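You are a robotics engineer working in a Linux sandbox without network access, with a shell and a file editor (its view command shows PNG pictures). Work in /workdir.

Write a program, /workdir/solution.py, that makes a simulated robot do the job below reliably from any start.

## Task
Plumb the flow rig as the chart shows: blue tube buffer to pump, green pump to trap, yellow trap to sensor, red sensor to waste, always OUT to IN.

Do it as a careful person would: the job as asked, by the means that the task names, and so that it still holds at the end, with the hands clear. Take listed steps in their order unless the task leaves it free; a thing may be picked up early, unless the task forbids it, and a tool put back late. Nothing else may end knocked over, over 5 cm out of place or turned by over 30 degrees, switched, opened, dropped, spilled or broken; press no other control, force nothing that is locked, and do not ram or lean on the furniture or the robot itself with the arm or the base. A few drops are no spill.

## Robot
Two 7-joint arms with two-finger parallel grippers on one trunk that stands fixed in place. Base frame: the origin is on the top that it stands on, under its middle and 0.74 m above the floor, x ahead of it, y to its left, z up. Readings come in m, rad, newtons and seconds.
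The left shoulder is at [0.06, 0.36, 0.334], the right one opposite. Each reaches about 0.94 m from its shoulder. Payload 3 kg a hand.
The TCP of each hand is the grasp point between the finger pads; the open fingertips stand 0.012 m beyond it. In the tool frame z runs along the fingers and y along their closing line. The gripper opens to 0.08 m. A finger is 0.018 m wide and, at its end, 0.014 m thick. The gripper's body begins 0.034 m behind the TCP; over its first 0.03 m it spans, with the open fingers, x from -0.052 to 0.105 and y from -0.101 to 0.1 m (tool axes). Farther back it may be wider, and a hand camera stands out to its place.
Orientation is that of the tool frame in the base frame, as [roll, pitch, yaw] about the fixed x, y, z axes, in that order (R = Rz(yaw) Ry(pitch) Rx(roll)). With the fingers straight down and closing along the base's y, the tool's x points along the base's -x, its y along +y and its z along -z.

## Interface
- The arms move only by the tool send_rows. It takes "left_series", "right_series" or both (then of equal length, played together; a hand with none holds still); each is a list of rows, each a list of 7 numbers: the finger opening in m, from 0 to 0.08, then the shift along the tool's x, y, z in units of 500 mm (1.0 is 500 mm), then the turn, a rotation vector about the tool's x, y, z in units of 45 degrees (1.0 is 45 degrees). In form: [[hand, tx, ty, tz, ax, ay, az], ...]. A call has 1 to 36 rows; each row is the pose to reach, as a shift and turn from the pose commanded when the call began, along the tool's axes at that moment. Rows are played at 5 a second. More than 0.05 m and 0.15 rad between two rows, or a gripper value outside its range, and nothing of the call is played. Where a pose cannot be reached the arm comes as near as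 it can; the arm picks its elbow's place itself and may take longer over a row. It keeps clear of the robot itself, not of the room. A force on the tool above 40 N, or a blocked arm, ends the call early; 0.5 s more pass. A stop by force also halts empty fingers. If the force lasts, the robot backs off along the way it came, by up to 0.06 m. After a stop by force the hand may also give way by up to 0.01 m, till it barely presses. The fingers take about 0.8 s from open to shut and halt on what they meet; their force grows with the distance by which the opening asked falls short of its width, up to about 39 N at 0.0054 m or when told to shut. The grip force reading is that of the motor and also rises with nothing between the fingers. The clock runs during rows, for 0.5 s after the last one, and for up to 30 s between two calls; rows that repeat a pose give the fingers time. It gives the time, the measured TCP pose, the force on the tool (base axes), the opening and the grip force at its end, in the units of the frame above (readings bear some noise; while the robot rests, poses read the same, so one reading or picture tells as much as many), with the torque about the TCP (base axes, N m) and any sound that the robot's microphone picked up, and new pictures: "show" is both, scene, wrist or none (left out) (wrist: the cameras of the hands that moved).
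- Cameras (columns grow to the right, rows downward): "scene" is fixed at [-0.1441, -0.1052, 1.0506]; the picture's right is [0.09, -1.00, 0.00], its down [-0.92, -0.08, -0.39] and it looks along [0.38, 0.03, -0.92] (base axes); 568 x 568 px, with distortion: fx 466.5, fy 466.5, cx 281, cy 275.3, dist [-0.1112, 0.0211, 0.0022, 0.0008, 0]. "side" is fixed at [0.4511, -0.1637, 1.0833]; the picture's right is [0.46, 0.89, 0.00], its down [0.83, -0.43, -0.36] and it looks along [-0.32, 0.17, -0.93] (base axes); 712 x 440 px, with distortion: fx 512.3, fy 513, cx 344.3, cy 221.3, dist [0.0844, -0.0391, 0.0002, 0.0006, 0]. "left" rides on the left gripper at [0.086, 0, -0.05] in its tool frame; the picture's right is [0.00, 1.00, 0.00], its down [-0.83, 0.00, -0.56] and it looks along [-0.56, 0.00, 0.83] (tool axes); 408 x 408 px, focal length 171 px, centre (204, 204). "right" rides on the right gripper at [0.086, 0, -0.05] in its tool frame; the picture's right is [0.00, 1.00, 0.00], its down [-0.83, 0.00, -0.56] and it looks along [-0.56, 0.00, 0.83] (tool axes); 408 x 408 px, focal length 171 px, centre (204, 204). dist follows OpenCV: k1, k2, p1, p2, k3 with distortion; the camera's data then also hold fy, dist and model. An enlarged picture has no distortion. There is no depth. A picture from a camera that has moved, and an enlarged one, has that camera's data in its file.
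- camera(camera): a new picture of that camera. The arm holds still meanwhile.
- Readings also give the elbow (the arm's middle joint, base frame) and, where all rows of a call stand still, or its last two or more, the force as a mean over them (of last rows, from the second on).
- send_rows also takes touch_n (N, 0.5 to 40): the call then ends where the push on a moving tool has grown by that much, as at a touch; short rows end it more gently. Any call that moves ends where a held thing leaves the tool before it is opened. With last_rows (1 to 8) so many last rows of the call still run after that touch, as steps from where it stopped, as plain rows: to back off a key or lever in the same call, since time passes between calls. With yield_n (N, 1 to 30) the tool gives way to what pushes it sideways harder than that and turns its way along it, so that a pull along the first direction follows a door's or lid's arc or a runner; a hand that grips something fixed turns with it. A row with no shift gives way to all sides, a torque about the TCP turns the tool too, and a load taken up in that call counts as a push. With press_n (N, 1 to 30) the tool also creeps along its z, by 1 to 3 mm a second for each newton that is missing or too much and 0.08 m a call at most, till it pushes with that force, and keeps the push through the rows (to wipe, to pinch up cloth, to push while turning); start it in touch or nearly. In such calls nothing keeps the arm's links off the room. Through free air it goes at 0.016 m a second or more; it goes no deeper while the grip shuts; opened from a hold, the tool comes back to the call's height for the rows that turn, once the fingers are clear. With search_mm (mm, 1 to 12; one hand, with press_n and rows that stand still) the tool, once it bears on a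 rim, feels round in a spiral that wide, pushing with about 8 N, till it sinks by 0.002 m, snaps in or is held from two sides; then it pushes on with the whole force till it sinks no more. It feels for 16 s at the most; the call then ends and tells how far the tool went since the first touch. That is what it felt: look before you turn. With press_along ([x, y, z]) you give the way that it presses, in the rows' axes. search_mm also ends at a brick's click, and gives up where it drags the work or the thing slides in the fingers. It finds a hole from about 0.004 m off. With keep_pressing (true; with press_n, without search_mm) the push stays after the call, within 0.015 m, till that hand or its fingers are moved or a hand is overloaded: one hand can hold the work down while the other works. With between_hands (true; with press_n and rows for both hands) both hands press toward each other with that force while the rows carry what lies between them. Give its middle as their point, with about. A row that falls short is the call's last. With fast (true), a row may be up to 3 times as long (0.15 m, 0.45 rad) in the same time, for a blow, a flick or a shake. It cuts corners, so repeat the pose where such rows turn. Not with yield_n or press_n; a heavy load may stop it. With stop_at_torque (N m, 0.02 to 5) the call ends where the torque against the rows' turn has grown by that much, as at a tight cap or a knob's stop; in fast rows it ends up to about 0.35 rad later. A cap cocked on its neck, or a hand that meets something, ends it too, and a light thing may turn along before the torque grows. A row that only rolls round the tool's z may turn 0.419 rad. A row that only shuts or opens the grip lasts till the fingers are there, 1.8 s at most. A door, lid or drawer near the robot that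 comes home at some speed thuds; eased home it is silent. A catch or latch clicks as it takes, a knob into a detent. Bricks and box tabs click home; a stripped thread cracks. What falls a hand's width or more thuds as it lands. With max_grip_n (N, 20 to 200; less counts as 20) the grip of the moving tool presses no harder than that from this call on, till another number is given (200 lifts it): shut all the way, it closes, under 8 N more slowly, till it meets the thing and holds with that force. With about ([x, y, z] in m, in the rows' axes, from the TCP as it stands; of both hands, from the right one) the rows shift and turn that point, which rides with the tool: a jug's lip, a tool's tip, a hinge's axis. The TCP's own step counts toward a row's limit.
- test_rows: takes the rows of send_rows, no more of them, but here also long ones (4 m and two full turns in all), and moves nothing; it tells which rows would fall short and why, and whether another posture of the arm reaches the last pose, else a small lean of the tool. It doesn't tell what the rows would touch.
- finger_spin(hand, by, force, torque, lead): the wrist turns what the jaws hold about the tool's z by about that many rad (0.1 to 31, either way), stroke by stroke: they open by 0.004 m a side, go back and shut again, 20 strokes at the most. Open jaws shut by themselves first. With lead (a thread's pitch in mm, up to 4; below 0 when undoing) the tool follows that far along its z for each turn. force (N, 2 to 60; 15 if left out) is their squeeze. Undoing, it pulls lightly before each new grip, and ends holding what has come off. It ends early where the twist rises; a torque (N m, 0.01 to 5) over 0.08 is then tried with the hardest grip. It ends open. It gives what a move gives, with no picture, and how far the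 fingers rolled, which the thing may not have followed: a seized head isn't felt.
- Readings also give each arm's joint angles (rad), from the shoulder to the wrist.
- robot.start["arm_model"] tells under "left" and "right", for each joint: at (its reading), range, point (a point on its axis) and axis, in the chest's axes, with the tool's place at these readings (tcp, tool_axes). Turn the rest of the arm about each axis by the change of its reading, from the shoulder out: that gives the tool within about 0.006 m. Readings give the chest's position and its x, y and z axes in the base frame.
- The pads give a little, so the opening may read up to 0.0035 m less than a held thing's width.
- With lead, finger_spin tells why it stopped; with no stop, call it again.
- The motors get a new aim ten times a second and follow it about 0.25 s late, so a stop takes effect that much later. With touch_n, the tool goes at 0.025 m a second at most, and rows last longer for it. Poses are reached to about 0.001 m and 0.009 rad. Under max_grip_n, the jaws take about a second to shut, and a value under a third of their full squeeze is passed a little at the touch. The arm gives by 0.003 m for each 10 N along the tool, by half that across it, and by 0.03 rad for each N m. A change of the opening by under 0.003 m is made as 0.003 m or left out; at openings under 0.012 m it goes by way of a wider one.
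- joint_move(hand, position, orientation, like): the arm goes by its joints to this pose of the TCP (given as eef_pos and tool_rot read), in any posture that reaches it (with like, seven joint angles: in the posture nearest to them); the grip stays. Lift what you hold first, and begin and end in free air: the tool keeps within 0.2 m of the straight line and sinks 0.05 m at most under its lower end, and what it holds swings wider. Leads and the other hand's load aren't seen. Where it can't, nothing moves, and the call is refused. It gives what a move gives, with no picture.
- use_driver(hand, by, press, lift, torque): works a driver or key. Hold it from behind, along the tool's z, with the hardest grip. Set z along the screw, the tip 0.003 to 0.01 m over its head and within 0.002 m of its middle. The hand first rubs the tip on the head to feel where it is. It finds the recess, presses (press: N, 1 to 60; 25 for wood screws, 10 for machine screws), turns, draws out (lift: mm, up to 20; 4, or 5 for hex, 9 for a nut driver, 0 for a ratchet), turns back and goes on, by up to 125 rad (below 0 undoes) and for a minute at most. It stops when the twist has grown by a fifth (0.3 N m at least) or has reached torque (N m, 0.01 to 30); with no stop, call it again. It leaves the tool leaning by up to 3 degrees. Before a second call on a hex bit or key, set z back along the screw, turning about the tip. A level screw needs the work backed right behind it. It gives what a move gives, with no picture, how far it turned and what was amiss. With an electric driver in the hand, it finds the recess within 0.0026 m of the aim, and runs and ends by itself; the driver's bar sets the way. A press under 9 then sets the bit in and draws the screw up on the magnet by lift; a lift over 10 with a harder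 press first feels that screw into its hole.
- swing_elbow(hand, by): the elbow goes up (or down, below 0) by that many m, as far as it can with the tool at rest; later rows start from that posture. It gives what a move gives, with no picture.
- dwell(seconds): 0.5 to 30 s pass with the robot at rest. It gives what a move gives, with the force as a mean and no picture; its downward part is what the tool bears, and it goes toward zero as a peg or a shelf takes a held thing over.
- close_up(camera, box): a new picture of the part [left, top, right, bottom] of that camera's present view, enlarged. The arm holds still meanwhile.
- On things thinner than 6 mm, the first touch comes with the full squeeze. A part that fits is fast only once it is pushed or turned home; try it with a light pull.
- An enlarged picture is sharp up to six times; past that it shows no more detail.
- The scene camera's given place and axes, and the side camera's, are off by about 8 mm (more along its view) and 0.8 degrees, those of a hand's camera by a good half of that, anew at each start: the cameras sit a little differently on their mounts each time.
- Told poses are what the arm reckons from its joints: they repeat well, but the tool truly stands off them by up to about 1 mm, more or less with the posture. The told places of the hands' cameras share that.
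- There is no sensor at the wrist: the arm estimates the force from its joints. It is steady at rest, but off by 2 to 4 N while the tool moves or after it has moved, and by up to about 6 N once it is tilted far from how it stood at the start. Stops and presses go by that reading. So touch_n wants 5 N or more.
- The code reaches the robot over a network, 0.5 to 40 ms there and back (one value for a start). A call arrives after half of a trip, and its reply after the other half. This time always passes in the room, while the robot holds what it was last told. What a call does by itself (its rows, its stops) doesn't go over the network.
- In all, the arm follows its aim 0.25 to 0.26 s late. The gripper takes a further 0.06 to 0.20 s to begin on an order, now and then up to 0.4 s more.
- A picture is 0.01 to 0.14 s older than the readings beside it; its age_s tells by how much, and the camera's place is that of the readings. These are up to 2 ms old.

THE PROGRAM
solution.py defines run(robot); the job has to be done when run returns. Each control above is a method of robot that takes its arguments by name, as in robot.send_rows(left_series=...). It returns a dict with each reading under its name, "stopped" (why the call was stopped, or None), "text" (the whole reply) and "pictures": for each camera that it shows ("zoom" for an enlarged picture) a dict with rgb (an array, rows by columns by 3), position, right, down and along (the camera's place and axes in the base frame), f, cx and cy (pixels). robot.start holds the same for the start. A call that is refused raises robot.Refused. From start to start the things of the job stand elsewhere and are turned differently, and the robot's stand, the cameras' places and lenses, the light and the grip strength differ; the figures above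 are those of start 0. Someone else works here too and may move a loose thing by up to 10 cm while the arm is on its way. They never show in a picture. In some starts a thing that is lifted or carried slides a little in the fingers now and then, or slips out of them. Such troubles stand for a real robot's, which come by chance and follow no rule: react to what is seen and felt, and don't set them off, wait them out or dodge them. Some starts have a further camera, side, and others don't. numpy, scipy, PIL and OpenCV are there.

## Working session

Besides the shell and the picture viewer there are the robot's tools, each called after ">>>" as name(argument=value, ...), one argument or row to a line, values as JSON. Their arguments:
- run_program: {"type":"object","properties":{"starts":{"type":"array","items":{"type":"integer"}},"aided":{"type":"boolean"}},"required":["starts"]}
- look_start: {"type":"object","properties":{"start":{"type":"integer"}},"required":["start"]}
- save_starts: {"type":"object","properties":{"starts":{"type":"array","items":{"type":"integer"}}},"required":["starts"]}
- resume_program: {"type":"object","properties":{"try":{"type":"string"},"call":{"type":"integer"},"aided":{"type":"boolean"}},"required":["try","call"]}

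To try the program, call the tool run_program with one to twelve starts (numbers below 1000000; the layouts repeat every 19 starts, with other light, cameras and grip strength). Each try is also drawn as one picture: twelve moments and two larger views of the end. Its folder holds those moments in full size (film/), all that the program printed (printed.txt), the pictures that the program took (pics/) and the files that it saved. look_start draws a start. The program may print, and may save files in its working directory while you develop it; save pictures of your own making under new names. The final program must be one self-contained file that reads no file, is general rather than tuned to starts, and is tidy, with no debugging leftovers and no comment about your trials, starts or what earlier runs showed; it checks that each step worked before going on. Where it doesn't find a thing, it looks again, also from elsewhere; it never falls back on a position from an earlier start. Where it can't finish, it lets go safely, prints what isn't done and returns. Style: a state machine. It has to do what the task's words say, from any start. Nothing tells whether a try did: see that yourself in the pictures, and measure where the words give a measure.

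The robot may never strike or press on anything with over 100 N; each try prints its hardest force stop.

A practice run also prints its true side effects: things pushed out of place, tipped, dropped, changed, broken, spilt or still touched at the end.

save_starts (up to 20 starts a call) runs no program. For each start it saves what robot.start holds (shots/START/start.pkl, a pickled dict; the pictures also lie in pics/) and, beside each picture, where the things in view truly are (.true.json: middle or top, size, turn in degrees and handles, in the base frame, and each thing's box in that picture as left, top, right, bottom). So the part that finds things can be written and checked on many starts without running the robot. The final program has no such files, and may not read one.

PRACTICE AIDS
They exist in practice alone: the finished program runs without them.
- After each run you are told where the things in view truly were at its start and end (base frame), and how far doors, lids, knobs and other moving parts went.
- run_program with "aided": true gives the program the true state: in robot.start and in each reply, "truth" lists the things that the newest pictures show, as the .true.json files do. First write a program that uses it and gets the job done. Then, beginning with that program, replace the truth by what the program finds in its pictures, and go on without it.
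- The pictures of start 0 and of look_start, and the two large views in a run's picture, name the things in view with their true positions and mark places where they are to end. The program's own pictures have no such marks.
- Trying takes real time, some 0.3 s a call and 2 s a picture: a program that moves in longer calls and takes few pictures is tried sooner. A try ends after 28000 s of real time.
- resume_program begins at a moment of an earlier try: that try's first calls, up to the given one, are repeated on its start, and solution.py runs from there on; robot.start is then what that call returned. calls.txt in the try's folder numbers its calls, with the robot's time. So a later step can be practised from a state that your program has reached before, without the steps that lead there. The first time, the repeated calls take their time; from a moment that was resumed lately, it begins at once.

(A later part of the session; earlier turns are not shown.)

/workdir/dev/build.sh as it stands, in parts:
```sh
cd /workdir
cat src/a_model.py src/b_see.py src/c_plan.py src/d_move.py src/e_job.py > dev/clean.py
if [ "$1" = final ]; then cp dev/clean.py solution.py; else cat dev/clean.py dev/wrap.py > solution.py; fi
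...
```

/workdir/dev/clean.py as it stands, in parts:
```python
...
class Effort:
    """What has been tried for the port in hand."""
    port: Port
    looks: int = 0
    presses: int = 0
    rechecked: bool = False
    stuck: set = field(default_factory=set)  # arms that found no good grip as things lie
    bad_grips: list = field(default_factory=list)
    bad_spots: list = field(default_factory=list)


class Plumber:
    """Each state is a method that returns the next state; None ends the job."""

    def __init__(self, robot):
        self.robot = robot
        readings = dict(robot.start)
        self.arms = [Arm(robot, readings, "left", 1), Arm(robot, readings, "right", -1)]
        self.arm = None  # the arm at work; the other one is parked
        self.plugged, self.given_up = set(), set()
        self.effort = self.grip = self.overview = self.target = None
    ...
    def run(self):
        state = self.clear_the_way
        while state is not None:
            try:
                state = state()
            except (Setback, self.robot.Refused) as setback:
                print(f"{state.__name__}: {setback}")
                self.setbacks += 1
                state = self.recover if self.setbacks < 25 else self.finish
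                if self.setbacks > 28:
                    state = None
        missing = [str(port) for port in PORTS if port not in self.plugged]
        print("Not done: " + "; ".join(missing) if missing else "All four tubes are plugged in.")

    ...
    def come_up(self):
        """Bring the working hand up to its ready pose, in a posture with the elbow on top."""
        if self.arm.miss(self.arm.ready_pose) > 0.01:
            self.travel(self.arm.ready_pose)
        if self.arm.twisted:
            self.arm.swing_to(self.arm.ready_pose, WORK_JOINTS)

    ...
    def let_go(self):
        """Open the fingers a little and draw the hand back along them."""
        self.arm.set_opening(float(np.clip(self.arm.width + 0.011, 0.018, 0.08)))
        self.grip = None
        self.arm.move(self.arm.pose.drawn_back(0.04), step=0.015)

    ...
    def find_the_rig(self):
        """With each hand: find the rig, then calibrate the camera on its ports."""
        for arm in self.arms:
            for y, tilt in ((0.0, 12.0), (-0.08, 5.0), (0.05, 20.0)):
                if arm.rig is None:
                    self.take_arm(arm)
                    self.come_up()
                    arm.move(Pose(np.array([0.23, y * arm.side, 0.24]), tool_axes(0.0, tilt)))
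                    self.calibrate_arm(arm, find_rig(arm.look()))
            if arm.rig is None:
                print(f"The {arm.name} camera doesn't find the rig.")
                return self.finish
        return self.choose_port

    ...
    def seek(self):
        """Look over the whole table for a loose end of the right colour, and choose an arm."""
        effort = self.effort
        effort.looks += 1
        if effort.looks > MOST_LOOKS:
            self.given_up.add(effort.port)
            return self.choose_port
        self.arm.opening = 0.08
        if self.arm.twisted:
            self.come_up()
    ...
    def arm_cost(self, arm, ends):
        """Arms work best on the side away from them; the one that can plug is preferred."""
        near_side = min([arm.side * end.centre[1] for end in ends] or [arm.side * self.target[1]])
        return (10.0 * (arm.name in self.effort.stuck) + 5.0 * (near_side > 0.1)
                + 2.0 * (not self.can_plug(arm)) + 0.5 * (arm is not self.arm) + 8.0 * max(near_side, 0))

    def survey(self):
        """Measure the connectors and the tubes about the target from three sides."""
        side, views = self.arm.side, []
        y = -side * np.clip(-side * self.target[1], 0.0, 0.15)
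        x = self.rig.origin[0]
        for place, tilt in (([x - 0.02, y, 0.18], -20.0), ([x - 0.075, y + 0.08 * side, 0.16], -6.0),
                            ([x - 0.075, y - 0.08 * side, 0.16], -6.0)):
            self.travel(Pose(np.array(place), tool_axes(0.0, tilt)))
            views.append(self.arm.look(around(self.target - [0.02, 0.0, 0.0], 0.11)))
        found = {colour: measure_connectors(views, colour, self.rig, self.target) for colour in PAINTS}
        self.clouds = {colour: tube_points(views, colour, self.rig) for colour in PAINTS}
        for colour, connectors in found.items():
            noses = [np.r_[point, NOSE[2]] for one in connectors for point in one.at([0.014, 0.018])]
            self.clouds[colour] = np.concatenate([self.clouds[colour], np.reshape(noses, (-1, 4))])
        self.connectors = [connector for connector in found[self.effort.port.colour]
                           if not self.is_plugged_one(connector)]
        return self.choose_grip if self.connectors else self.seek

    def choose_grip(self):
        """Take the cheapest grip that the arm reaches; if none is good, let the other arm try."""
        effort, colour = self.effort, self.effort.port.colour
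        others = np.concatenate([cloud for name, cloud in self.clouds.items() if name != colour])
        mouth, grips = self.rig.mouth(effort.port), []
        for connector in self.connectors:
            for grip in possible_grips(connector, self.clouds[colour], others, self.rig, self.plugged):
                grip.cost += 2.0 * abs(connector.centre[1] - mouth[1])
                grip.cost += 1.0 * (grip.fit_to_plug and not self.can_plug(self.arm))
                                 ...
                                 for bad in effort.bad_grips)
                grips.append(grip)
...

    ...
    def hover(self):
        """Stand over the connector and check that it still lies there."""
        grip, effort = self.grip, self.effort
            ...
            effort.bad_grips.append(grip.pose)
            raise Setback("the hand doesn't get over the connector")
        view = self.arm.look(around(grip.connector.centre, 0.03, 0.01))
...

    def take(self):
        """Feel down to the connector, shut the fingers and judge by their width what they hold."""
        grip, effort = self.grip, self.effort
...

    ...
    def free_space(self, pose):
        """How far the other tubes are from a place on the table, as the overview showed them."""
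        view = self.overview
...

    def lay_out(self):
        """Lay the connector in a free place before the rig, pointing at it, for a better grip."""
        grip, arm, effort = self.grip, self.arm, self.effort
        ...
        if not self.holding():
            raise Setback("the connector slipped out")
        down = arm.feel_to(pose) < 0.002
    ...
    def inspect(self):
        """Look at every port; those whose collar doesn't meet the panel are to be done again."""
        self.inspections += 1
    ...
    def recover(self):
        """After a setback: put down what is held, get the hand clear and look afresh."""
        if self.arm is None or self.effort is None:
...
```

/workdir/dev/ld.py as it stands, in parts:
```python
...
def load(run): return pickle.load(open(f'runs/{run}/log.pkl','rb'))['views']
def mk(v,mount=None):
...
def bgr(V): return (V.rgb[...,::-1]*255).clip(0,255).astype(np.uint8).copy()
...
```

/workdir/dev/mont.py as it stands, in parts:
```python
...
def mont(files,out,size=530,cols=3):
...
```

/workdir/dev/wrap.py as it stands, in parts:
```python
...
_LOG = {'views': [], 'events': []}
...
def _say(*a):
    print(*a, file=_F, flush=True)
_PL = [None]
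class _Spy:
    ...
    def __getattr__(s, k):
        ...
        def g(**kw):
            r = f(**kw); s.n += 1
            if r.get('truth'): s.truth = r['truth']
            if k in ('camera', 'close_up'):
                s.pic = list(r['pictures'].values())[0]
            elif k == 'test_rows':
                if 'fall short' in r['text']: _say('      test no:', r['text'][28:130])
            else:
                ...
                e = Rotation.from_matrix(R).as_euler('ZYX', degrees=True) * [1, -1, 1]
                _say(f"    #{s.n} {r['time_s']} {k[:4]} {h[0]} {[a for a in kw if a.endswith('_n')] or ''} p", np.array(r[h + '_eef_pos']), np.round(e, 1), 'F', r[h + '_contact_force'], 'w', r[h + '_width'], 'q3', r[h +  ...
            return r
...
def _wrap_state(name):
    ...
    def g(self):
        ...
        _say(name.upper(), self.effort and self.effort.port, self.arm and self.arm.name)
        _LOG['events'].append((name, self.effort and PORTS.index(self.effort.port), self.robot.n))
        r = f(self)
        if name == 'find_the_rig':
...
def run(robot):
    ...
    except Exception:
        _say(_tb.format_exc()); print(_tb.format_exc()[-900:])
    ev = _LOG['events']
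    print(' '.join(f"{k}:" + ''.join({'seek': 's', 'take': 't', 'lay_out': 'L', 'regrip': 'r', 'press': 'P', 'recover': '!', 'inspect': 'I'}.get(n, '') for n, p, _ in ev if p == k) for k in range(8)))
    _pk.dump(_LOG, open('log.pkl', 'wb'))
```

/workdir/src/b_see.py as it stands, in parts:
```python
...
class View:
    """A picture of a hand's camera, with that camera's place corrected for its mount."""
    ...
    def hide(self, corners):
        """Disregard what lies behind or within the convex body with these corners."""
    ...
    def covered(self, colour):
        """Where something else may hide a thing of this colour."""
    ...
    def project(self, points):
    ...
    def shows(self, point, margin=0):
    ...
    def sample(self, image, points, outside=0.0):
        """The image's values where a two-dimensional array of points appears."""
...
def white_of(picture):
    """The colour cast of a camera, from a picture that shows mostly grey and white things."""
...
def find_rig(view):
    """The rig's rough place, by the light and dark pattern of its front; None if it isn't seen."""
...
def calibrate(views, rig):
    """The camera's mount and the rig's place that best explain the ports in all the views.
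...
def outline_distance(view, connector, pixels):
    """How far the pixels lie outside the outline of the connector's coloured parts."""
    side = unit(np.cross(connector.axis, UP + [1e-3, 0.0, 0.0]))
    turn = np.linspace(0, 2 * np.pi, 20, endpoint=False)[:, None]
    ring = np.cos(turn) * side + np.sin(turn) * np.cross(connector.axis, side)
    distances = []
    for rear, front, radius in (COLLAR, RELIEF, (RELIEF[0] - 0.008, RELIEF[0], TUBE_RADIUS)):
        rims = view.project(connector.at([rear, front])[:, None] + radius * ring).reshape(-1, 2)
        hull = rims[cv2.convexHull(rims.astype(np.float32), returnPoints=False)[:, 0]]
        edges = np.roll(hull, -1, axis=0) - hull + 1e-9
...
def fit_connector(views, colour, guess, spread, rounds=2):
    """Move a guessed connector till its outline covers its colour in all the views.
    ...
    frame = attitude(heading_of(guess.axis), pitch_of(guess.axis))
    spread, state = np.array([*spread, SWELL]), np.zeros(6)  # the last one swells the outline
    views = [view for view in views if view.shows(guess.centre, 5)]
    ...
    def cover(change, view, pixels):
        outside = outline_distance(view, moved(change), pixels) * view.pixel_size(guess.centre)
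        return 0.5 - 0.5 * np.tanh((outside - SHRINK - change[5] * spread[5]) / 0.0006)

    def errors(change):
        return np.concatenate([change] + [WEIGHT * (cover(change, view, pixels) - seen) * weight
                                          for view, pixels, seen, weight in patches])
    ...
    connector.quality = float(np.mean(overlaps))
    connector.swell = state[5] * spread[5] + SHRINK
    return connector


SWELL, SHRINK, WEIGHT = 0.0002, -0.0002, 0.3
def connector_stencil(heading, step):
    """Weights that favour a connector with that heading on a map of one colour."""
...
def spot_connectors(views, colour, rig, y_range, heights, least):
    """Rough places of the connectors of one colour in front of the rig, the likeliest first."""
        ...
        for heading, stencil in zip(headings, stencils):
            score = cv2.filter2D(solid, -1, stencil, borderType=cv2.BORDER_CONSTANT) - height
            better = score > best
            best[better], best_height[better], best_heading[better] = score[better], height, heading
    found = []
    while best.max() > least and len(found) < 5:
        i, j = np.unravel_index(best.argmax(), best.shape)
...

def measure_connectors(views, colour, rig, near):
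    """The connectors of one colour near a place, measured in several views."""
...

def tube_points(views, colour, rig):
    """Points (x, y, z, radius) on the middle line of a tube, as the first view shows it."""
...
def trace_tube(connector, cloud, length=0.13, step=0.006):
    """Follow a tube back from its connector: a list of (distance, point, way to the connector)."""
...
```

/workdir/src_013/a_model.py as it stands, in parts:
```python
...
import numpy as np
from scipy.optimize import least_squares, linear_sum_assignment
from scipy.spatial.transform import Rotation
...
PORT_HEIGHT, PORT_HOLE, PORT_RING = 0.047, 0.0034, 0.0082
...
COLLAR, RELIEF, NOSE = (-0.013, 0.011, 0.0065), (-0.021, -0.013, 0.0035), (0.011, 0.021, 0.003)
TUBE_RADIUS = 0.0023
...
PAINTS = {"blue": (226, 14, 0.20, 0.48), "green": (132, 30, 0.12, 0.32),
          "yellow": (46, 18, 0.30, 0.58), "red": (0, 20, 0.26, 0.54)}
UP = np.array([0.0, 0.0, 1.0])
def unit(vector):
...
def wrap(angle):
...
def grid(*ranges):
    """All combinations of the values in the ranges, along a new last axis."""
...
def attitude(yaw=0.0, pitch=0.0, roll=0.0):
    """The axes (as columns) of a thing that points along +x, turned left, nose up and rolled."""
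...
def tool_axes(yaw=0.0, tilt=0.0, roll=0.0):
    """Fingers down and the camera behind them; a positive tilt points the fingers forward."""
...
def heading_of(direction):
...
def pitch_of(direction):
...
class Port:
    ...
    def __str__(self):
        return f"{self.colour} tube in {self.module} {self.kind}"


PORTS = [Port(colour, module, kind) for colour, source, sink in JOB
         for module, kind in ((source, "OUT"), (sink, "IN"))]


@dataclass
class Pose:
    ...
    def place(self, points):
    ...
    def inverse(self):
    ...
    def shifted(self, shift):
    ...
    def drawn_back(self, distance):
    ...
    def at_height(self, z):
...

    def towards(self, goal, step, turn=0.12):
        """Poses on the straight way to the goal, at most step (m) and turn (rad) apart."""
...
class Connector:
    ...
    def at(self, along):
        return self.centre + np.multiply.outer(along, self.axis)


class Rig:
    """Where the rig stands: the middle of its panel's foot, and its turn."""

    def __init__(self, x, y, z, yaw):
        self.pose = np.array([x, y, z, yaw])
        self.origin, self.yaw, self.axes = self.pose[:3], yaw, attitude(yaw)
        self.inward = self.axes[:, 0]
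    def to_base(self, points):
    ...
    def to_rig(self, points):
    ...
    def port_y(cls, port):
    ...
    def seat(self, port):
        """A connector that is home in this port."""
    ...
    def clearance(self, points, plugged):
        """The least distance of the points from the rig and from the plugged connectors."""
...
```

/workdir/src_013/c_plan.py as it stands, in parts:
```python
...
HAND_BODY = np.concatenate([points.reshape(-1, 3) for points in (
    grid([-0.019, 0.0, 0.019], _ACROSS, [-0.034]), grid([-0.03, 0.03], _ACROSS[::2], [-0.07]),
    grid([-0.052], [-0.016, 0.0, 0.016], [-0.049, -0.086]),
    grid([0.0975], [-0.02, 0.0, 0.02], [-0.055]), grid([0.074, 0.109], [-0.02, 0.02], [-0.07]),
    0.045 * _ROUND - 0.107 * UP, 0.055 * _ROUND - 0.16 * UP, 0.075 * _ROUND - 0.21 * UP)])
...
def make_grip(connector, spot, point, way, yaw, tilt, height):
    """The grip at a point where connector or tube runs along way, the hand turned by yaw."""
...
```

```bash
cd /workdir; python3 - <<'E'
exec(open('dev/ld.py').read())
np.set_printoptions(precision=3)
import pickle,glob
P=np.array([[*S['left_eef_pos'],*S['right_eef_pos']] for S in (pickle.load(open(f,'rb')) for f in glob.glob('shots/*/start.pkl'))]); print(P.min(0),P.max(0))
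rig=Rig(0.28,0,0,0)
for port in PORTS:
    out=[]
    for t in range(8,32,2):
        c=Connector(np.array([0.2,0,0.0065]),np.array([1.,0,0]))
        g=make_grip(c,-0.007,c.at(-0.007),c.axis,0,t,0.0155)
        home=Pose(rig.seat(port).centre,np.eye(3))@g.held.inverse()
        out.append(round(1000*rig.clearance(home.place(HAND_BODY),[]),1))
    print(port,out)
L=load('013_start2'); ims=[]
for i in (10,11,12,13,14,15):
    v=L[i]; V=mk(v); im=bgr(V); P=Pose(v['pos'],v['axes'])
    op={'hover':0.021,'carry':0.0115}.get(v['state'],0.08)
    for s in (1,-1):
        pts=np.concatenate([grid([-0.009,0.009],s*(op/2+np.array([0,0.014])),[0.012,-0.005]).reshape(-1,3),grid([-0.011,0.011],s*(op/2+np.array([0.006,0.026])),[-0.034]).reshape(-1,3)])
        cv2.polylines(im,[cv2.convexHull(V.project(P.place(pts)).astype(np.int32))],True,(0,0,255),1)
    pts=grid([-0.02,0.02],[-0.1,0.1],[-0.034,-0.06]).reshape(-1,3)
    cv2.polylines(im,[cv2.convexHull(np.clip(V.project(P.place(pts)),-1e4,1e4).astype(np.int32))],True,(0,255,0),1)
    ims.append(im[::-1,::-1].copy())
mont(ims,'v/a.png',408,3)
E
```

```text
[ 0.414  0.164  0.297  0.426 -0.315  0.297] [ 0.596  0.494  0.406  0.596 -0.006  0.405]
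blue tube in BUFFER OUT [0.0, 0.0, 0.0, 0.0, 0.0, 0.0, 0.0, 2.1, 4.4, 6.7, 9.1, 11.5]
blue tube in PUMP IN [0.0, 0.0, 0.7, 2.1, 3.4, 4.7, 5.8, 6.9, 8.3, 10.1, 12.1, 14.2]
green tube in PUMP OUT [0.0, 0.0, 0.7, 2.1, 3.4, 4.7, 5.8, 6.9, 8.3, 10.1, 12.1, 14.2]
green tube in TRAP IN [1.3, 3.3, 5.3, 7.4, 9.5, 11.7, 13.9, 16.1, 17.5, 18.7, 19.9, 21.1]
yellow tube in TRAP OUT [1.3, 3.3, 5.3, 7.4, 9.5, 11.7, 13.9, 16.1, 17.5, 18.7, 19.9, 21.1]
yellow tube in SENSOR IN [8.3, 9.4, 10.5, 11.6, 12.7, 13.9, 15.1, 16.3, 17.5, 18.7, 19.9, 21.1]
red tube in SENSOR OUT [8.3, 9.4, 10.5, 11.6, 12.7, 13.9, 15.1, 16.3, 17.5, 18.7, 19.9, 21.1]
red tube in WASTE IN [0.0, 0.0, 0.0, 0.0, 0.0, 0.0, 0.0, 2.1, 4.4, 6.7, 9.1, 11.5]
```

View /workdir/v/a.png

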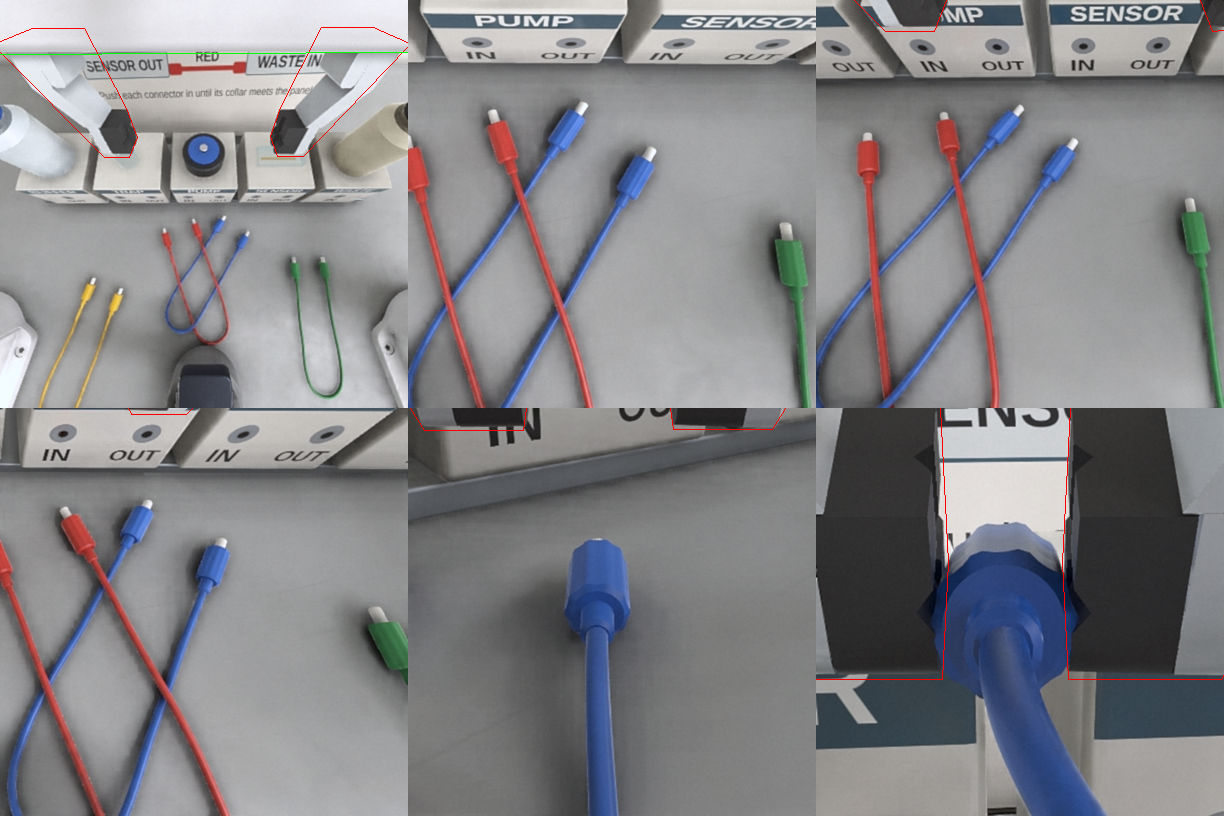

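```bash
cd /workdir; python3 - <<'E'
s=open('src/a_model.py').read()
s=s.replace("from scipy.optimize import least_squares, linear_sum_assignment","from scipy.optimize import least_squares")
s=s.replace('''        return f"{self.colour} tube in {self.module} {self.kind}"
''','''        return f"{self.colour} tube in {self.module} {self.kind}"

    @property
    def partner(self):
        """The port for the tube's other end."""
        return next(port for port in PORTS if port.colour == self.colour and port != self)
''')
s=s.replace('''    def towards(self, goal, step, turn=0.12):''','''    def is_near(self, other, distance, turn):
        return (np.linalg.norm(self.position - other.position) < distance
                and np.abs(self.axes - other.axes).max() < np.radians(turn))

    def towards(self, goal, step, turn=0.12):''')
s=s.replace('''        return self.centre + np.multiply.outer(along, self.axis)
''','''        return self.centre + np.multiply.outer(along, self.axis)

    def rims(self, rear, front, radius):
        """Points round the two ends of a cylinder on the connector's axis."""
        side = unit(np.cross(self.axis, UP + [1e-3, 0.0, 0.0]))
        turn = np.linspace(0, 2 * np.pi, 20, endpoint=False)[:, None]
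        ring = np.cos(turn) * side + np.sin(turn) * np.cross(self.axis, side)
        return (self.at([rear, front])[:, None] + radius * ring).reshape(-1, 3)
''')
open('src/a_model.py','w').write(s)

s=open('src/b_see.py').read()
a=s.index('    side = unit(np.cross(connector.axis, UP'); b=s.index('        hull = rims[')
s=s[:a]+'''    distances = []
    for part in (COLLAR, RELIEF, (RELIEF[0] - 0.008, RELIEF[0], TUBE_RADIUS)):
        rims = view.project(connector.rims(*part))
'''+s[b:]
s=s.replace("np.array([*spread, SWELL])","np.array([*spread, 0.0002])")
s=s.replace("(outside - SHRINK - change[5] * spread[5])","(outside - (change[5] - 0.5) * spread[5])")
s=s.replace("WEIGHT * (cover","0.3 * (cover")
s=s.replace("    connector.swell = state[5] * spread[5] + SHRINK\n","")
s=s.replace("SWELL, SHRINK, WEIGHT = 0.0002, -0.0002, 0.3\n","")
s=s.replace("    return connector\n\n\n\ndef","    return connector\n\n\ndef")
s=s.replace('''            score = cv2.filter2D(solid, -1, stencil, borderType=cv2.BORDER_CONSTANT) - height
            better = score > best
            best[better], best_height[better], best_heading[better] = score[better], height, heading
''','''            score = cv2.filter2D(solid, -1, stencil, borderType=cv2.BORDER_CONSTANT) - height
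            better = score > best
            best[better] = score[better]
            best_height[better], best_heading[better] = height, heading
''')
a=s.index('def measure_connectors'); b=s.index('def tube_points')
s=s[:a]+'''def settled(connector):
    """The connector resting on the table, if it was measured to lie about that low."""
    axis = connector.axis if abs(pitch_of(connector.axis)) > 2.5 else connector.axis * [1, 1, 0]
    resting = Connector(connector.centre.copy(), unit(axis), connector.quality)
    resting.centre[2] -= resting.rims(*COLLAR)[:, 2].min()
    return resting if connector.centre[2] < resting.centre[2] + 0.0015 else connector


def measure_connectors(views, colour, rig, near):
    """The connectors of one colour near a place, measured in several views."""
    y = rig.to_rig(near)[1]
    heights = (0.0065, 0.011, 0.017, 0.024, 0.032, 0.040, PORT_HEIGHT)
    found = []
    for rough in spot_connectors(views, colour, rig, (y - 0.12, y + 0.12), heights, 0.45):
        fits = [fit_connector(views, colour, Connector(rough.centre, sign * rough.axis),
                              (0.005, 0.005, 0.005, 15, 15)) for sign in (1, -1)]
        found.append(settled(max(fits, key=lambda fit: fit.quality)))
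    kept = []
    for fit in sorted(found, key=lambda fit: -fit.quality):
        if fit.quality > 0.65 and all(np.linalg.norm(fit.centre - k.centre) > 0.011 for k in kept):
            kept.append(fit)
    return kept[:2]


def nose_points(views, colour, rig, near):
    """Points (x, y, z, radius) on the white noses of the connectors of one colour near a place."""
    y = rig.to_rig(near)[1]
    found = spot_connectors(views, colour, rig, (y - 0.12, y + 0.12), (0.0065, 0.011), 0.6)
    points = [np.r_[point, NOSE[2]] for one in found for point in one.at([0.014, 0.018])]
    return np.reshape(points, (-1, 4))


'''+s[b:]
open('src/b_see.py','w').write(s)
E
cat > src/c_plan.py <<'E'
# ---------------------------------------------------------------------------------------------
# Planning grips
# ---------------------------------------------------------------------------------------------

PLUG_SPOT = -0.007  # where along a connector it is held for plugging
HOVER = 0.04
PAD_HALF, PAD_TIP, PAD_THICKNESS = 0.009, 0.012, 0.014
WRIST_BACK = 0.21  # from the tool's point to the wrist

# Points on the underside of the hand's body, its sensor box, its camera and the wrist (tool axes).
_ACROSS = np.linspace(-0.1, 0.1, 21)
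_ROUND = np.array([attitude(yaw)[:, 0] for yaw in range(0, 360, 30)])
HAND_BODY = np.concatenate([points.reshape(-1, 3) for points in (
    grid([-0.019, 0.0, 0.019], _ACROSS, [-0.034]), grid([-0.03, 0.03], _ACROSS[::2], [-0.07]),
    grid([-0.052], [-0.016, 0.0, 0.016], [-0.049, -0.086]),
    grid([0.0975], [-0.02, 0.0, 0.02], [-0.055]), grid([0.074, 0.109], [-0.02, 0.02], [-0.07]),
    0.045 * _ROUND - 0.107 * UP, 0.055 * _ROUND - 0.16 * UP, 0.075 * _ROUND - WRIST_BACK * UP)])


def hand_points(pose, opening):
    sides = np.array([-1.0, 1.0])
    faces = np.outer(sides, opening / 2 + np.array([0, PAD_THICKNESS])).ravel()
    tips = grid(PAD_HALF * sides, faces, [PAD_TIP, -0.005])
    roots = grid(0.011 * sides, sides * (opening / 2 + 0.026), [-0.03])
    return pose.place(np.concatenate([tips.reshape(-1, 3), roots.reshape(-1, 3), HAND_BODY]))


def lowest_height(axes):
    """The height of the tool's point at which the fingertips just clear the table."""
    return PAD_TIP * abs(axes[2, 2]) + PAD_HALF * abs(axes[2, 0]) + 0.0008


def strain(pose):
    """The cost of a pose that brings the wrist close to the trunk or turns it far."""
    wrist = pose.drawn_back(WRIST_BACK).position
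    yaw = abs(heading_of(-pose.axes[:, 0]))
    return 25.0 * max(0.115 - wrist[0], 0.0) + 0.025 * max(yaw - 35.0, 0.0)


def interference(pose, opening, cloud):
    """How badly a hand that comes down along its fingers meets the tubes in the cloud."""
    if not len(cloud):
        return 0.0
    x, y, z = pose.inverse().place(cloud[:, :3]).T

    def depth(half_x, middle_x, half_y, bottom):
        inside = np.minimum.reduce([half_x - np.abs(x - middle_x), half_y - np.abs(y), bottom - z])
        return 1000 * float((inside + cloud[:, 3]).max())

    fingers = depth(PAD_HALF + 0.001, 0.0, opening / 2 + PAD_THICKNESS + 0.001, PAD_TIP)
    body = max(depth(0.02, 0.0, 0.1, -0.034), depth(0.02, 0.092, 0.02, -0.055))
    return 1.5 * np.clip(fingers, 0.0, 4.0) + 0.03 * np.clip(body, 0.0, 30.0)


@dataclass
class Grip:
    """A way to take hold of a connector, or of its tube at the distance -spot behind it."""
    connector: Connector
    spot: float
    pose: Pose
    opening: float
    held: Pose  # of the connector in the tool's frame, once the jaws have turned it into line
    cost: float = 0.0
    fit_to_plug: bool = False

    @property
    def on_collar(self):
        return self.spot > RELIEF[0]

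    @property
    def facing(self):
        """Whether the nose points away from the camera, as it must for plugging."""
        return self.held.axes[0, 0] < 0

    @property
    def widths(self):
        """The least and the most that the jaws read when they hold this and nothing else."""
        return 0.009 if self.on_collar else 0.0015, 0.0135 if self.spot > -0.03 else 0.0075


def make_grip(connector, spot, point, way, yaw, tilt, lift):
    """The grip at a point where connector or tube runs along way, the hand turned by yaw."""
    axes = tool_axes(yaw, tilt)
    pose = Pose(np.r_[point[:2], max(point[2] + lift, lowest_height(axes))], axes)
    heading = yaw if abs(wrap(yaw - heading_of(way))) < 90 else yaw + 180
    lying = Pose(point, attitude(heading, pitch_of(way) if spot > RELIEF[0] else 0.0))
    skew = np.radians(wrap(heading - heading_of(way)))
    width = 2 * COLLAR[2] if spot > RELIEF[0] - PAD_HALF else 2 * RELIEF[2]
    opening = width / np.cos(skew) + 2 * PAD_HALF * abs(np.tan(skew)) + 0.008
    held = pose.inverse() @ lying.shifted(-spot * lying.axes[:, 0])
    return Grip(connector, spot, pose, opening, held, 1.4 * abs(skew))


def fits_port(grip, rig, port):
    """Whether the hand, holding the connector so, stays off the rig when it is pushed home."""
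    if not grip.facing or abs(grip.spot - PLUG_SPOT) > 0.004:
        return False
    home = Pose(rig.seat(port).centre, rig.axes) @ grip.held.inverse()
    return (pitch_of(home.axes[:, 2] @ rig.axes) < -55.0
            and rig.clearance(home.place(HAND_BODY), ()) > 0.004)


def possible_grips(connector, port, own_cloud, other_cloud, rig, plugged):
    """Every grip on this connector or its tube that keeps the hand off the rig, with its cost."""
    trace = trace_tube(connector, own_cloud)
    spots = [(spot, connector.at(spot), connector.axis)
             for spot in (PLUG_SPOT, -0.0105, -0.001, 0.005, -0.016)]
    spots += [(-distance, point, way) for distance, point, way in trace[1::2]]
    line = np.array(list(connector.at(np.arange(RELIEF[0], NOSE[1], 0.003)))
                    + [point for _, point, _ in trace])
    apart = np.linalg.norm((own_cloud[:, None, :3] - line) * [1, 1, 0.3], axis=2).min(axis=1)
    cloud = np.concatenate([own_cloud[apart > 0.006], other_cloud])
    grips = []
    for (spot, point, way), flip, skew in itertools.product(spots, (0, 180), range(-30, 31, 10)):
        yaw = wrap(heading_of(way) + flip + skew)
        manners = [(tilt, 0.007) for tilt in (-28.0, -15.0, 0.0, 13.0)]  # tilt and lift
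        if spot > RELIEF[0]:
            manners += [(tilt, 0.009) for tilt in (7.0, 18.0, 22.0, 26.0, 30.0)] + [(0.0, 0.0103)]
        for tilt, lift in manners if abs(yaw) < 115 else ():
            grip = make_grip(connector, spot, point, way, yaw, tilt, lift)
            room = min(rig.clearance(hand_points(pose, grip.opening), plugged)
                       for pose in (grip.pose, grip.pose.drawn_back(HOVER)))
            if room < 0.003:
                continue
            grip.fit_to_plug = lift < 0.01 and fits_port(grip, rig, port)
            grip.cost += interference(grip.pose, grip.opening, cloud) + strain(grip.pose)
            grip.cost += 100 * max(0.007 - room, 0) + 0.004 * abs(tilt - 13.0) + (lift > 0.01)
            grip.cost += 40 * abs(spot - PLUG_SPOT) if grip.on_collar else 2.0 - 15 * spot
            grip.cost += 1.5 * (not grip.fit_to_plug) + 1.5 * (not grip.facing)
            grips.append(grip)
    return grips


E
cat > src/d_move.py <<'E'
# ---------------------------------------------------------------------------------------------
# Moving
# ---------------------------------------------------------------------------------------------

CAMERA_PLACE = np.array([0.086, 0.0, -0.05])
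CAMERA_AXES = np.array([[0.0, 1.0, 0.0], [-0.827, 0.0, -0.563], [-0.563, 0.0, 0.827]])
CAMERA_FOCAL, CAMERA_SIZE = 171.0, 408
PARK_JOINTS = [0.95, -0.26, -0.55, 1.75, -0.14, 1.62, 0.41]  # the shoulder turned out of the way
WORK_JOINTS = [1.2, -0.3, 0.0, 2.55, 0.0, 0.95, 1.1]  # the elbow on top
TRAVEL_HEIGHTS = (0.076, 0.1, 0.13, 0.17, 0.22)


class Setback(Exception):
    """A step didn't work; the message says how."""


class Arm:
    """One arm with its hand and camera. side is +1 for the left arm and -1 for the right."""

    def __init__(self, robot, readings, name, side):
        self.robot, self.readings, self.name, self.side = robot, readings, name, side
        self.opening = min(readings[name + "_width"], 0.08)
        self.mount, self.white, self.rig = np.zeros(6), None, None
        self.park_pose = Pose(np.array([0.52, 0.22 * side, 0.55]), tool_axes())
        self.ready_pose = Pose(np.array([0.25, -0.02 * side, 0.29]), tool_axes())
        self.heard, self.heard_pop = "", False

    @property
    def pose(self):
        turn = Rotation.from_euler("xyz", self.readings[self.name + "_tool_rot"])
        return Pose(np.array(self.readings[self.name + "_eef_pos"]), turn.as_matrix())

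    @property
    def width(self):
        return self.readings[self.name + "_width"]

    @property
    def twisted(self):
        """Whether the upper arm has crept round so far that the elbow might swing outward."""
        return abs(self.readings[self.name + "_joint angles"][2]) > 0.6

    def note(self, reply):
        self.readings.update(reply)
        self.heard = str(reply.get("heard", ""))
        self.heard_pop |= "pop" in self.heard
        return reply

    def series(self, poses):
        back, rows = self.pose.inverse(), []
        for pose in poses:
            local = back @ pose
            turn = Rotation.from_matrix(local.axes).as_rotvec() / (np.pi / 4)
            rows.append([float(value) for value in (self.opening, *local.position / 0.5, *turn)])
        return {self.name + "_series": rows}

    def send(self, poses, **options):
        return self.note(self.robot.send_rows(**self.series(poses), **options))

    def move(self, *goals, step=0.04):
        """Go through free air from goal to goal and come to rest at the last."""
        poses = [self.pose]
        for goal in goals:
            poses += poses[-1].towards(goal, step)
        poses = poses[1:] + poses[-1:] * 2
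        for first in range(0, len(poses), 36):
            stopped = self.send(poses[first:first + 36])["stopped"]
            if stopped:
                raise Setback(stopped)

    def miss(self, goal):
        """How far the fingertips and the hand are from where they should be."""
        probes = np.array([[0.0, 0.0, 0.0], [0.0, 0.1, -0.03], [0.1, 0.0, -0.05]])
        return np.linalg.norm(self.pose.place(probes) - goal.place(probes), axis=1).max()

    def feel_to(self, goal):
        """Go slowly to the goal, ending at a touch. Returns how far short of it the hand is."""
        poses = self.pose.towards(goal, max(0.005, self.miss(goal) / 30)) + [goal]
        self.send(poses[:36], touch_n=7.0)
        return np.linalg.norm(self.pose.position - goal.position)

    def push(self, poses, direction, **options):
        """Go through the poses while pushing firmly that way. Returns whether something snapped."""
        along = (direction @ self.pose.axes).tolist()
        self.send(poses, press_n=30, press_along=along, **options)
        return "snap" in self.heard

    def set_opening(self, opening):
        self.opening = opening
        self.send([self.pose] * 2)

    def can_reach(self, *poses):
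        return "fall short" not in self.robot.test_rows(**self.series(poses))["text"]

    def swing_to(self, pose, joints):
        """Go by the joints to a pose high above the rig, into the posture nearest the given one."""
        turn = Rotation.from_matrix(pose.axes).as_euler("xyz")
        reply = self.note(self.robot.joint_move(hand=self.name, position=pose.position.tolist(),
                                                orientation=turn.tolist(), like=joints))
        if reply["stopped"] or self.miss(pose) > 0.02:
            raise Setback(reply["stopped"] or f"the {self.name} arm fell short")

    def look(self, points=None):
        """A picture from this hand's camera, enlarged about the points if any are given."""
        if points is None:
            picture = self.note(self.robot.camera(camera=self.name))["pictures"][self.name]
        else:
            local = self.pose.inverse().place(points) - CAMERA_PLACE - self.mount[:3]
            local = local @ CAMERA_AXES.T
            pixels = CAMERA_SIZE / 2 + CAMERA_FOCAL * local[:, :2] / np.maximum(local[:, 2:], 0.02)
            pixels = np.clip(pixels, 0, CAMERA_SIZE)
            half = max(np.ptp(pixels, axis=0).max(), CAMERA_SIZE / 6) / 2
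            middle = np.clip((pixels.min(0) + pixels.max(0)) / 2, half, CAMERA_SIZE - half)
            box = [int(value) for value in (*(middle - half), *(middle + half))]
            picture = self.note(self.robot.close_up(camera=self.name, box=box))["pictures"]["zoom"]
        if self.white is None:
            self.white = white_of(picture)
        return View(picture, self.pose.axes, self.mount, self.white)


def around(point, reach, height=0.0):
    """The corners of a box about a point."""
    return point + grid([-reach, reach], [-reach, reach], [-height, height]).reshape(-1, 3)


E
cat > src/e_job.py <<'E'
# ---------------------------------------------------------------------------------------------
# The state machine
# ---------------------------------------------------------------------------------------------

MOST_LOOKS = 16  # for one port
MOST_INSPECTIONS = 8
MOST_SETBACKS = 30
PICKING_LIMIT, PLUGGING_LIMIT = 0.125, 0.145  # how far an arm works toward its own side


@dataclass
class Effort:
    """What has been tried for the port in hand."""
    port: Port
    looks: int = 0
    presses: int = 0
    rechecked: bool = False
    stuck: set = field(default_factory=set)  # arms that found no good grip as things lie
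    too_short: set = field(default_factory=set)  # arms that didn't reach the port
    bad_grips: list = field(default_factory=list)
    used_spots: list = field(default_factory=list)


class Plumber:
    """Each state is a method that returns the next state; None ends the job."""

    def __init__(self, robot):
        self.robot = robot
        readings = dict(robot.start)
        self.arms = [Arm(robot, readings, "left", 1), Arm(robot, readings, "right", -1)]
        self.arm = None  # the arm at work; the other one is parked
        self.plugged, self.given_up = set(), []
        self.effort = self.grip = self.overview = self.target = self.failed_state = None
        self.connectors, self.clouds = [], {}
        self.setbacks = self.inspections = 0
        self.verified = False

    def run(self):
        state = self.clear_the_way
        while state is not None and self.setbacks < MOST_SETBACKS + 5:
            try:
                state = state()
            except (Setback, self.robot.Refused) as setback:
                print(f"{state.__name__}: {setback}")
                self.setbacks += 1
                self.failed_state, state = state, self.recover
        missing = [str(port) for port in PORTS if port not in self.plugged]
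        print("Not done: " + "; ".join(missing) if missing else "All four tubes are plugged in.")

    # --- getting about ------------------------------------------------------------------------

    @property
    def rig(self):
        return self.arm.rig

    def other_arm(self):
        return self.arms[self.arm is self.arms[0]]

    def room(self, pose):
        """How far the hand and the connector in it would be from the rig at this pose."""
        if self.rig is None:
            return np.inf
        points = hand_points(pose, self.arm.opening)
        if self.holding() and self.grip.on_collar:
            points = np.r_[points, (pose @ self.grip.held).place([[NOSE[1], 0.0, -NOSE[2]]])]
        return self.rig.clearance(points, self.plugged)

    def routes(self, goal):
        """Ways to the goal that pass over the tubes and clear the rig, the most direct first."""
        here = self.arm.pose
        margin = min(0.005, self.room(here), self.room(goal)) - 0.001
        for detour in (False, True):
            for height, slant in itertools.product(TRAVEL_HEIGHTS, (False, True)):
                start, end = (pose.drawn_back(rise / -pose.axes[2, 2]) if slant else
                              pose.shifted(rise * UP) for pose in (here, goal)
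                              for rise in [max(height - pose.position[2], 0.0)])
                middle = Pose(np.array([0.215, -0.04 * self.arm.side, height]), tool_axes(0.0, 8.0))
                way = [here, start, *[middle] * detour, end, goal]
                legs = [(a, b) for a, b in zip(way, way[1:]) if not a.is_near(b, 0.002, 0.5)]
                if all(self.room(pose) > margin for a, b in legs for pose in a.towards(b, 0.015)):
                    yield [b for _, b in legs[:-1]] + [goal]
                    break

    def route(self, goal, *then):
        """A way to the goal that the arm can follow, also on through further poses; or None."""
        return next((way for way in self.routes(goal) if self.arm.can_reach(*way, *then)), None)

    def travel(self, goal, step=0.04):
        """Go to the goal, or as near to it as the arm comes."""
        way = self.route(goal) or [*self.routes(goal), None][0]
        if way is None:
            raise Setback("there is no clear way")
        self.arm.move(*way, step=step)

    def first_in_reach(self, options, approach):
        """The first option with a pose that the hand gets to by way of approach(pose)."""
        failed = []
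        for option in options:
            if len(failed) < 40 and not any(option.pose.is_near(pose, 0.02, 3) for pose in failed):
                if self.route(approach(option.pose), option.pose):
                    return option
                failed.append(option.pose)
        return None

    def come_up(self):
        """Bring the working hand up to its ready pose, in a posture with the elbow on top."""
        arm = self.arm
        if arm.miss(arm.ready_pose) > 0.01:
            self.travel(arm.ready_pose)
        if arm.pose.position[2] < 0.24:
            raise Setback("the hand doesn't come up")
        if arm.twisted or arm.miss(arm.ready_pose) > 0.01:
            arm.swing_to(arm.ready_pose, WORK_JOINTS)

    def put_arm_away(self):
        if self.arm is not None:
            self.come_up()
            self.arm.swing_to(self.arm.park_pose, PARK_JOINTS)
            self.arm = None

    def take_arm(self, arm):
        if arm is not self.arm:
            self.put_arm_away()
            self.arm = arm
            arm.swing_to(arm.ready_pose, WORK_JOINTS)

    def look(self, points=None):
        """A picture from the working hand, without the connectors that are plugged in."""
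        view = self.arm.look(points)
        for port in self.plugged:
            view.hide(self.rig.seat(port).rims(RELIEF[0], COLLAR[1], COLLAR[2] + 0.0015))
        return view

    def holding(self):
        return (self.grip is not None and self.arm.opening == 0.0
                and self.arm.width > self.grip.widths[0])

    def let_go(self):
        """Open the fingers a little and draw the hand back along them."""
        self.grip = None
        self.arm.set_opening(float(np.clip(self.arm.width + 0.011, 0.018, 0.08)))
        self.arm.move(self.arm.pose.drawn_back(0.024), step=0.012)

    def put_down(self):
        """Set what the hand holds on whatever lies below it."""
        if self.holding():
            self.arm.feel_to(self.arm.pose.at_height(0.017))
        self.let_go()

    def can_plug(self, arm):
        return (arm.side * self.rig.mouth(self.effort.port)[1] < PLUGGING_LIMIT
                and arm.name not in self.effort.too_short)

    # --- getting ready ------------------------------------------------------------------------

    def clear_the_way(self):
        """Park both hands high above the far side of the table."""
        for arm in sorted(self.arms, key=lambda arm: arm.side * arm.pose.position[1]):
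            x, y, z = arm.pose.position
            arm.opening = 0.08
            arm.move(Pose(np.array([min(x, 0.54), y, max(z, 0.42)]), tool_axes()), arm.park_pose)
            arm.swing_to(arm.park_pose, PARK_JOINTS)
        return self.find_the_rig

    def find_the_rig(self):
        """With each hand: find the rig, then calibrate the camera on its ports."""
        for arm in self.arms:
            for y, tilt in ((0.0, 12.0), (-0.08, 5.0), (0.05, 20.0)):
                if arm.rig is None:
                    self.take_arm(arm)
                    self.come_up()
                    arm.move(Pose(np.array([0.23, y * arm.side, 0.24]), tool_axes(0.0, tilt)))
                    self.calibrate_arm(arm, find_rig(arm.look()))
            if arm.rig is None:
                print(f"The {arm.name} camera doesn't find the rig.")
                return self.finish
        return self.choose_port

    def calibrate_arm(self, arm, rough):
        if rough is None:
            return
        arm.rig, views, side, result = rough, [], arm.side, None
        try:
            for y, z, yaw, tilt, roll in ((0.03, 0.11, -30, 10, 0), (-0.04, 0.11, 25, 10, 0),
                                          (-0.14, 0.11, 0, 20, 0), (-0.10, 0.16, 0, -10, 15)):
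                self.travel(Pose(rough.to_base([-0.065, y * side, z]),
                                 tool_axes(rough.yaw + yaw * side, tilt, roll * side)))
                field_of_view = CAMERA_PLACE + around(UP, 0.82) @ CAMERA_AXES
                views.append(arm.look(arm.pose.place(field_of_view)))
            result = calibrate(views, rough)
        finally:
            arm.mount, arm.rig = result or (np.zeros(6), None)

    # --- finding a connector ------------------------------------------------------------------

    def choose_port(self):
        """Take the tubes in their order; a port that was given up gets a second turn at the end."""
        waiting = [port for port in PORTS
                   if port not in self.plugged and self.given_up.count(port) < 2]
        doubtful = any(arm.heard_pop for arm in self.arms) or not (waiting or self.verified)
        if doubtful and self.inspections < MOST_INSPECTIONS:
            return self.inspect
        if not waiting:
            return self.finish
        self.effort = Effort(min(waiting, key=self.given_up.count))
        return self.seek

    def lag(self, end, ends):
        """How far this end of the tube lies from the side that belongs to the port in hand.

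        Each end goes to the port on its own side, so that the tube doesn't get twisted."""
        port = self.effort.port
        side = np.sign(self.rig.port_y(port) - self.rig.port_y(port.partner)) * self.rig.axes[:, 1]
        return max(other.centre @ side for other in ends) - end.centre @ side

    def seek(self):
        """Look over the whole table for a loose end of the right colour, and choose an arm."""
        effort, arm = self.effort, self.arm
        if effort.looks >= MOST_LOOKS:
            self.given_up.append(effort.port)
            return self.choose_port
        arm.opening = 0.08
        if arm.twisted:
            self.come_up()
        y = (0.0, -0.1, 0.04)[effort.looks // 2 % 3] * arm.side
        self.travel(Pose(np.array([self.rig.origin[0] - 0.02, y, 0.24]), tool_axes(0.0, -20.0)))
        self.overview = self.look()
        loose = [port for port in (effort.port, effort.port.partner) if port not in self.plugged]
        ends = spot_connectors([self.overview], effort.port.colour, self.rig, (-0.4, 0.4),
                               (COLLAR[2],), 0.3)[:len(loose)]
        ends = [end for end in ends if end.quality > ends[0].quality - 0.25]
        if not ends:
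            self.target = self.rig.to_base([-0.1, (0.0, 0.17, -0.17)[effort.looks % 3], 0.0])
            return self.survey
        if effort.looks == 0 and effort.port.partner not in self.given_up:
            # The farther port comes first: then the leading end tows the other one behind it.
            middle = np.mean([end.centre[1] for end in ends])
            effort.port = max(loose, key=lambda port: abs(self.rig.mouth(port)[1] - middle))
        ends = sorted(ends, key=lambda end: self.lag(end, ends))
        end = ends[effort.looks // 4 % len(ends)]
        close = [one.centre for one in ends if np.linalg.norm(one.centre - end.centre) < 0.1]
        self.target = np.mean(close, axis=0)
        self.take_arm(min(self.arms, key=lambda arm: self.arm_cost(arm, end.centre[1])))
        return self.survey

    def arm_cost(self, arm, y):
        """Arms work best on the side away from them; the one that can plug is preferred."""
        return (10.0 * (arm.name in self.effort.stuck) + 5.0 * (arm.side * y > PICKING_LIMIT)
                + 2.0 * (not self.can_plug(arm)) + 0.5 * (arm is not self.arm)
                + 8.0 * max(arm.side * y, arm.side * self.rig.mouth(self.effort.port)[1], 0.03))

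    def survey(self):
        """Measure the connectors and the tubes about the target from three sides."""
        effort, side, views = self.effort, self.arm.side, []
        effort.looks += 1
        self.arm.opening = 0.08
        x, y = self.rig.origin[0], -side * np.clip(-side * self.target[1], 0.0, 0.12)
        for place, tilt in (([x - 0.02, y, 0.18], -20.0),
                            ([x - 0.075, y + 0.08 * side, 0.16], -6.0),
                            ([x - 0.075, y - 0.08 * side, 0.16], -6.0)):
            self.travel(Pose(np.array(place), tool_axes(0.0, tilt)))
            views.append(self.look(around(self.target - [0.02, 0.0, 0.0], 0.11)))
        self.connectors = measure_connectors(views, effort.port.colour, self.rig, self.target)
        self.clouds = {colour: np.r_[tube_points(views, colour, self.rig),
                                     nose_points(views, colour, self.rig, self.target)]
                       for colour in PAINTS}
        for port, connector in itertools.product((effort.port, effort.port.partner),
                                                 self.connectors):
            depth, beside = self.depth_in(port, connector)
            if beside < 0.003 and depth > NOSE[1] - NOSE[0] - 0.0015:
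                self.plugged.add(port)
                return self.choose_port
        return self.choose_grip if self.connectors else self.seek

    def depth_in(self, port, connector):
        """How deep the nose's tip is in the port, and how far from the port's axis."""
        depth, side, height = (connector.at(NOSE[1]) - self.rig.mouth(port)) @ self.rig.axes
        return depth, np.hypot(side, height)

    def choose_grip(self):
        """Take the cheapest grip that the arm reaches; if none is good, let the other arm try."""
        effort, colour, grips = self.effort, self.effort.port.colour, []
        others = np.concatenate([cloud for name, cloud in self.clouds.items() if name != colour])
        for connector in self.connectors:
            lag = self.lag(connector, self.connectors)
            for grip in possible_grips(connector, effort.port, self.clouds[colour], others,
                                       self.rig, self.plugged):
                grip.cost += min(100.0 * lag, 3.0)
                grip.cost += 1.5 * (grip.fit_to_plug and not self.can_plug(self.arm))
                for bad in effort.bad_grips:
                    grip.cost += 2.0 * np.exp(-np.linalg.norm(grip.pose.position - bad) / 0.01)
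                grips.append(grip)
        limit = np.inf if self.other_arm().name in effort.stuck else 7.0
        grips = sorted((grip for grip in grips if grip.cost < limit), key=lambda grip: grip.cost)
        self.arm.opening = 0.025
        self.grip = self.first_in_reach(grips, lambda pose: pose.drawn_back(HOVER))
        if self.grip is not None:
            return self.hover
        effort.stuck = {self.arm.name}
        return self.seek

    # --- taking it ----------------------------------------------------------------------------

    def hover(self):
        """Stand over the connector and check that it still lies there."""
        grip, effort = self.grip, self.effort
        above = grip.pose.drawn_back(HOVER)
        self.arm.opening = grip.opening
        self.travel(above)
        if self.arm.miss(above) > 0.008:
            effort.bad_grips.append(grip.pose.position)
            raise Setback("the hand doesn't get over the connector")
        view = self.look(around(grip.connector.centre, 0.03, 0.01))
        seen = fit_connector([view], effort.port.colour, grip.connector,
                             (0.004, 0.004, 0.0003, 8, 1))
        moved = seen.quality < 0.6 or np.linalg.norm(seen.centre - grip.connector.centre) > 0.003
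        if moved and view.shows(grip.connector.centre, 5) and not effort.rechecked:
            effort.rechecked, self.grip = True, None
            return self.seek
        effort.rechecked = False
        return self.take

    def take(self):
        """Feel down to the connector, shut the fingers and judge by their width what they hold."""
        grip, arm, effort = self.grip, self.arm, self.effort
        short = arm.feel_to(grip.pose)
        if short < 0.006:
            arm.set_opening(0.0)
        if short > 0.0025 or not self.holding() or arm.width > grip.widths[1]:
            effort.bad_grips.append(grip.pose.position)
            grip.fit_to_plug = False
        if not self.holding() or arm.width > grip.widths[1]:
            self.let_go()
            return self.seek
        effort.stuck = set()
        grip.held = arm.pose.inverse() @ grip.pose @ grip.held
        grip.held.position[1] = 0.0
        depth, beside = self.depth_in(effort.port, grip.connector)
        if depth > 0.0 and beside < 0.005 and grip.fit_to_plug:
            return self.press
        arm.move(arm.pose.drawn_back(0.024), step=0.012)
        return self.carry if grip.fit_to_plug and self.can_plug(arm) else self.lay_out

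    def free_space(self, place):
        """How far the other tubes are from a place on the table, as the overview showed them."""
        span = np.arange(-0.04, 0.041, 0.002)
        points = place + grid(span, span, [-0.004])[:, :, 0]
        taken = self.overview.sample(self.overview.covered(self.effort.port.colour), points) > 0.4
        distance = np.linalg.norm((points - place) * [1.2, 1.0, 0.0], axis=2)
        return distance[taken].min() if taken.any() else 0.04

    def laying_places(self):
        """Poses in which the hand could set its connector down for a better grip, best first."""
        grip, arm, effort = self.grip, self.arm, self.effort
        plugger = arm if self.can_plug(arm) else self.other_arm()
        tether = self.rig.mouth(effort.port.partner)
        best_y = 0.8 * grip.connector.centre[1] + 0.2 * self.rig.mouth(effort.port)[1]
        places = []
        for depth, y in itertools.product((0.05, 0.065, 0.085, 0.11, 0.14),
                                          np.arange(-0.18, 0.181, 0.015)):
            place = np.array([self.rig.to_base([-depth, y, 0.0])[0], y, COLLAR[2]])
            if effort.port.partner in self.plugged and np.linalg.norm(place - tether) > 0.21:
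                continue
            cost = 30 * depth + 6 * abs(y - best_y) + 100 * max(0.035 - self.free_space(place), 0)
            cost += 40 * (max(plugger.side * y - 0.04, 0.0) + max(arm.side * y - 0.06, 0.0))
            cost += sum(np.exp(-np.linalg.norm(place - used) / 0.02) for used in effort.used_spots)
            places.append((cost, place))
        options = []
        for (cost, place), heading, pitch in itertools.product(
                sorted(places, key=lambda place: place[0])[:40], range(-180, 180, 15), (0, 12)):
            pose = Pose(place, attitude(self.rig.yaw + heading, pitch)) @ grip.held.inverse()
            pose = pose.at_height(max(pose.position[2] + pitch / 4000, lowest_height(pose.axes)))
            if (strain(pose) < 2.5 and pose.place(HAND_BODY)[:, 2].min() > 0.012
                    and self.room(pose) > 0.005):
                total = cost + abs(heading) / 25 + pitch / 30 + strain(pose)
                options.append(Grip(Connector(place, self.rig.inward), grip.spot, pose, 0.0,
                                    grip.held, total))
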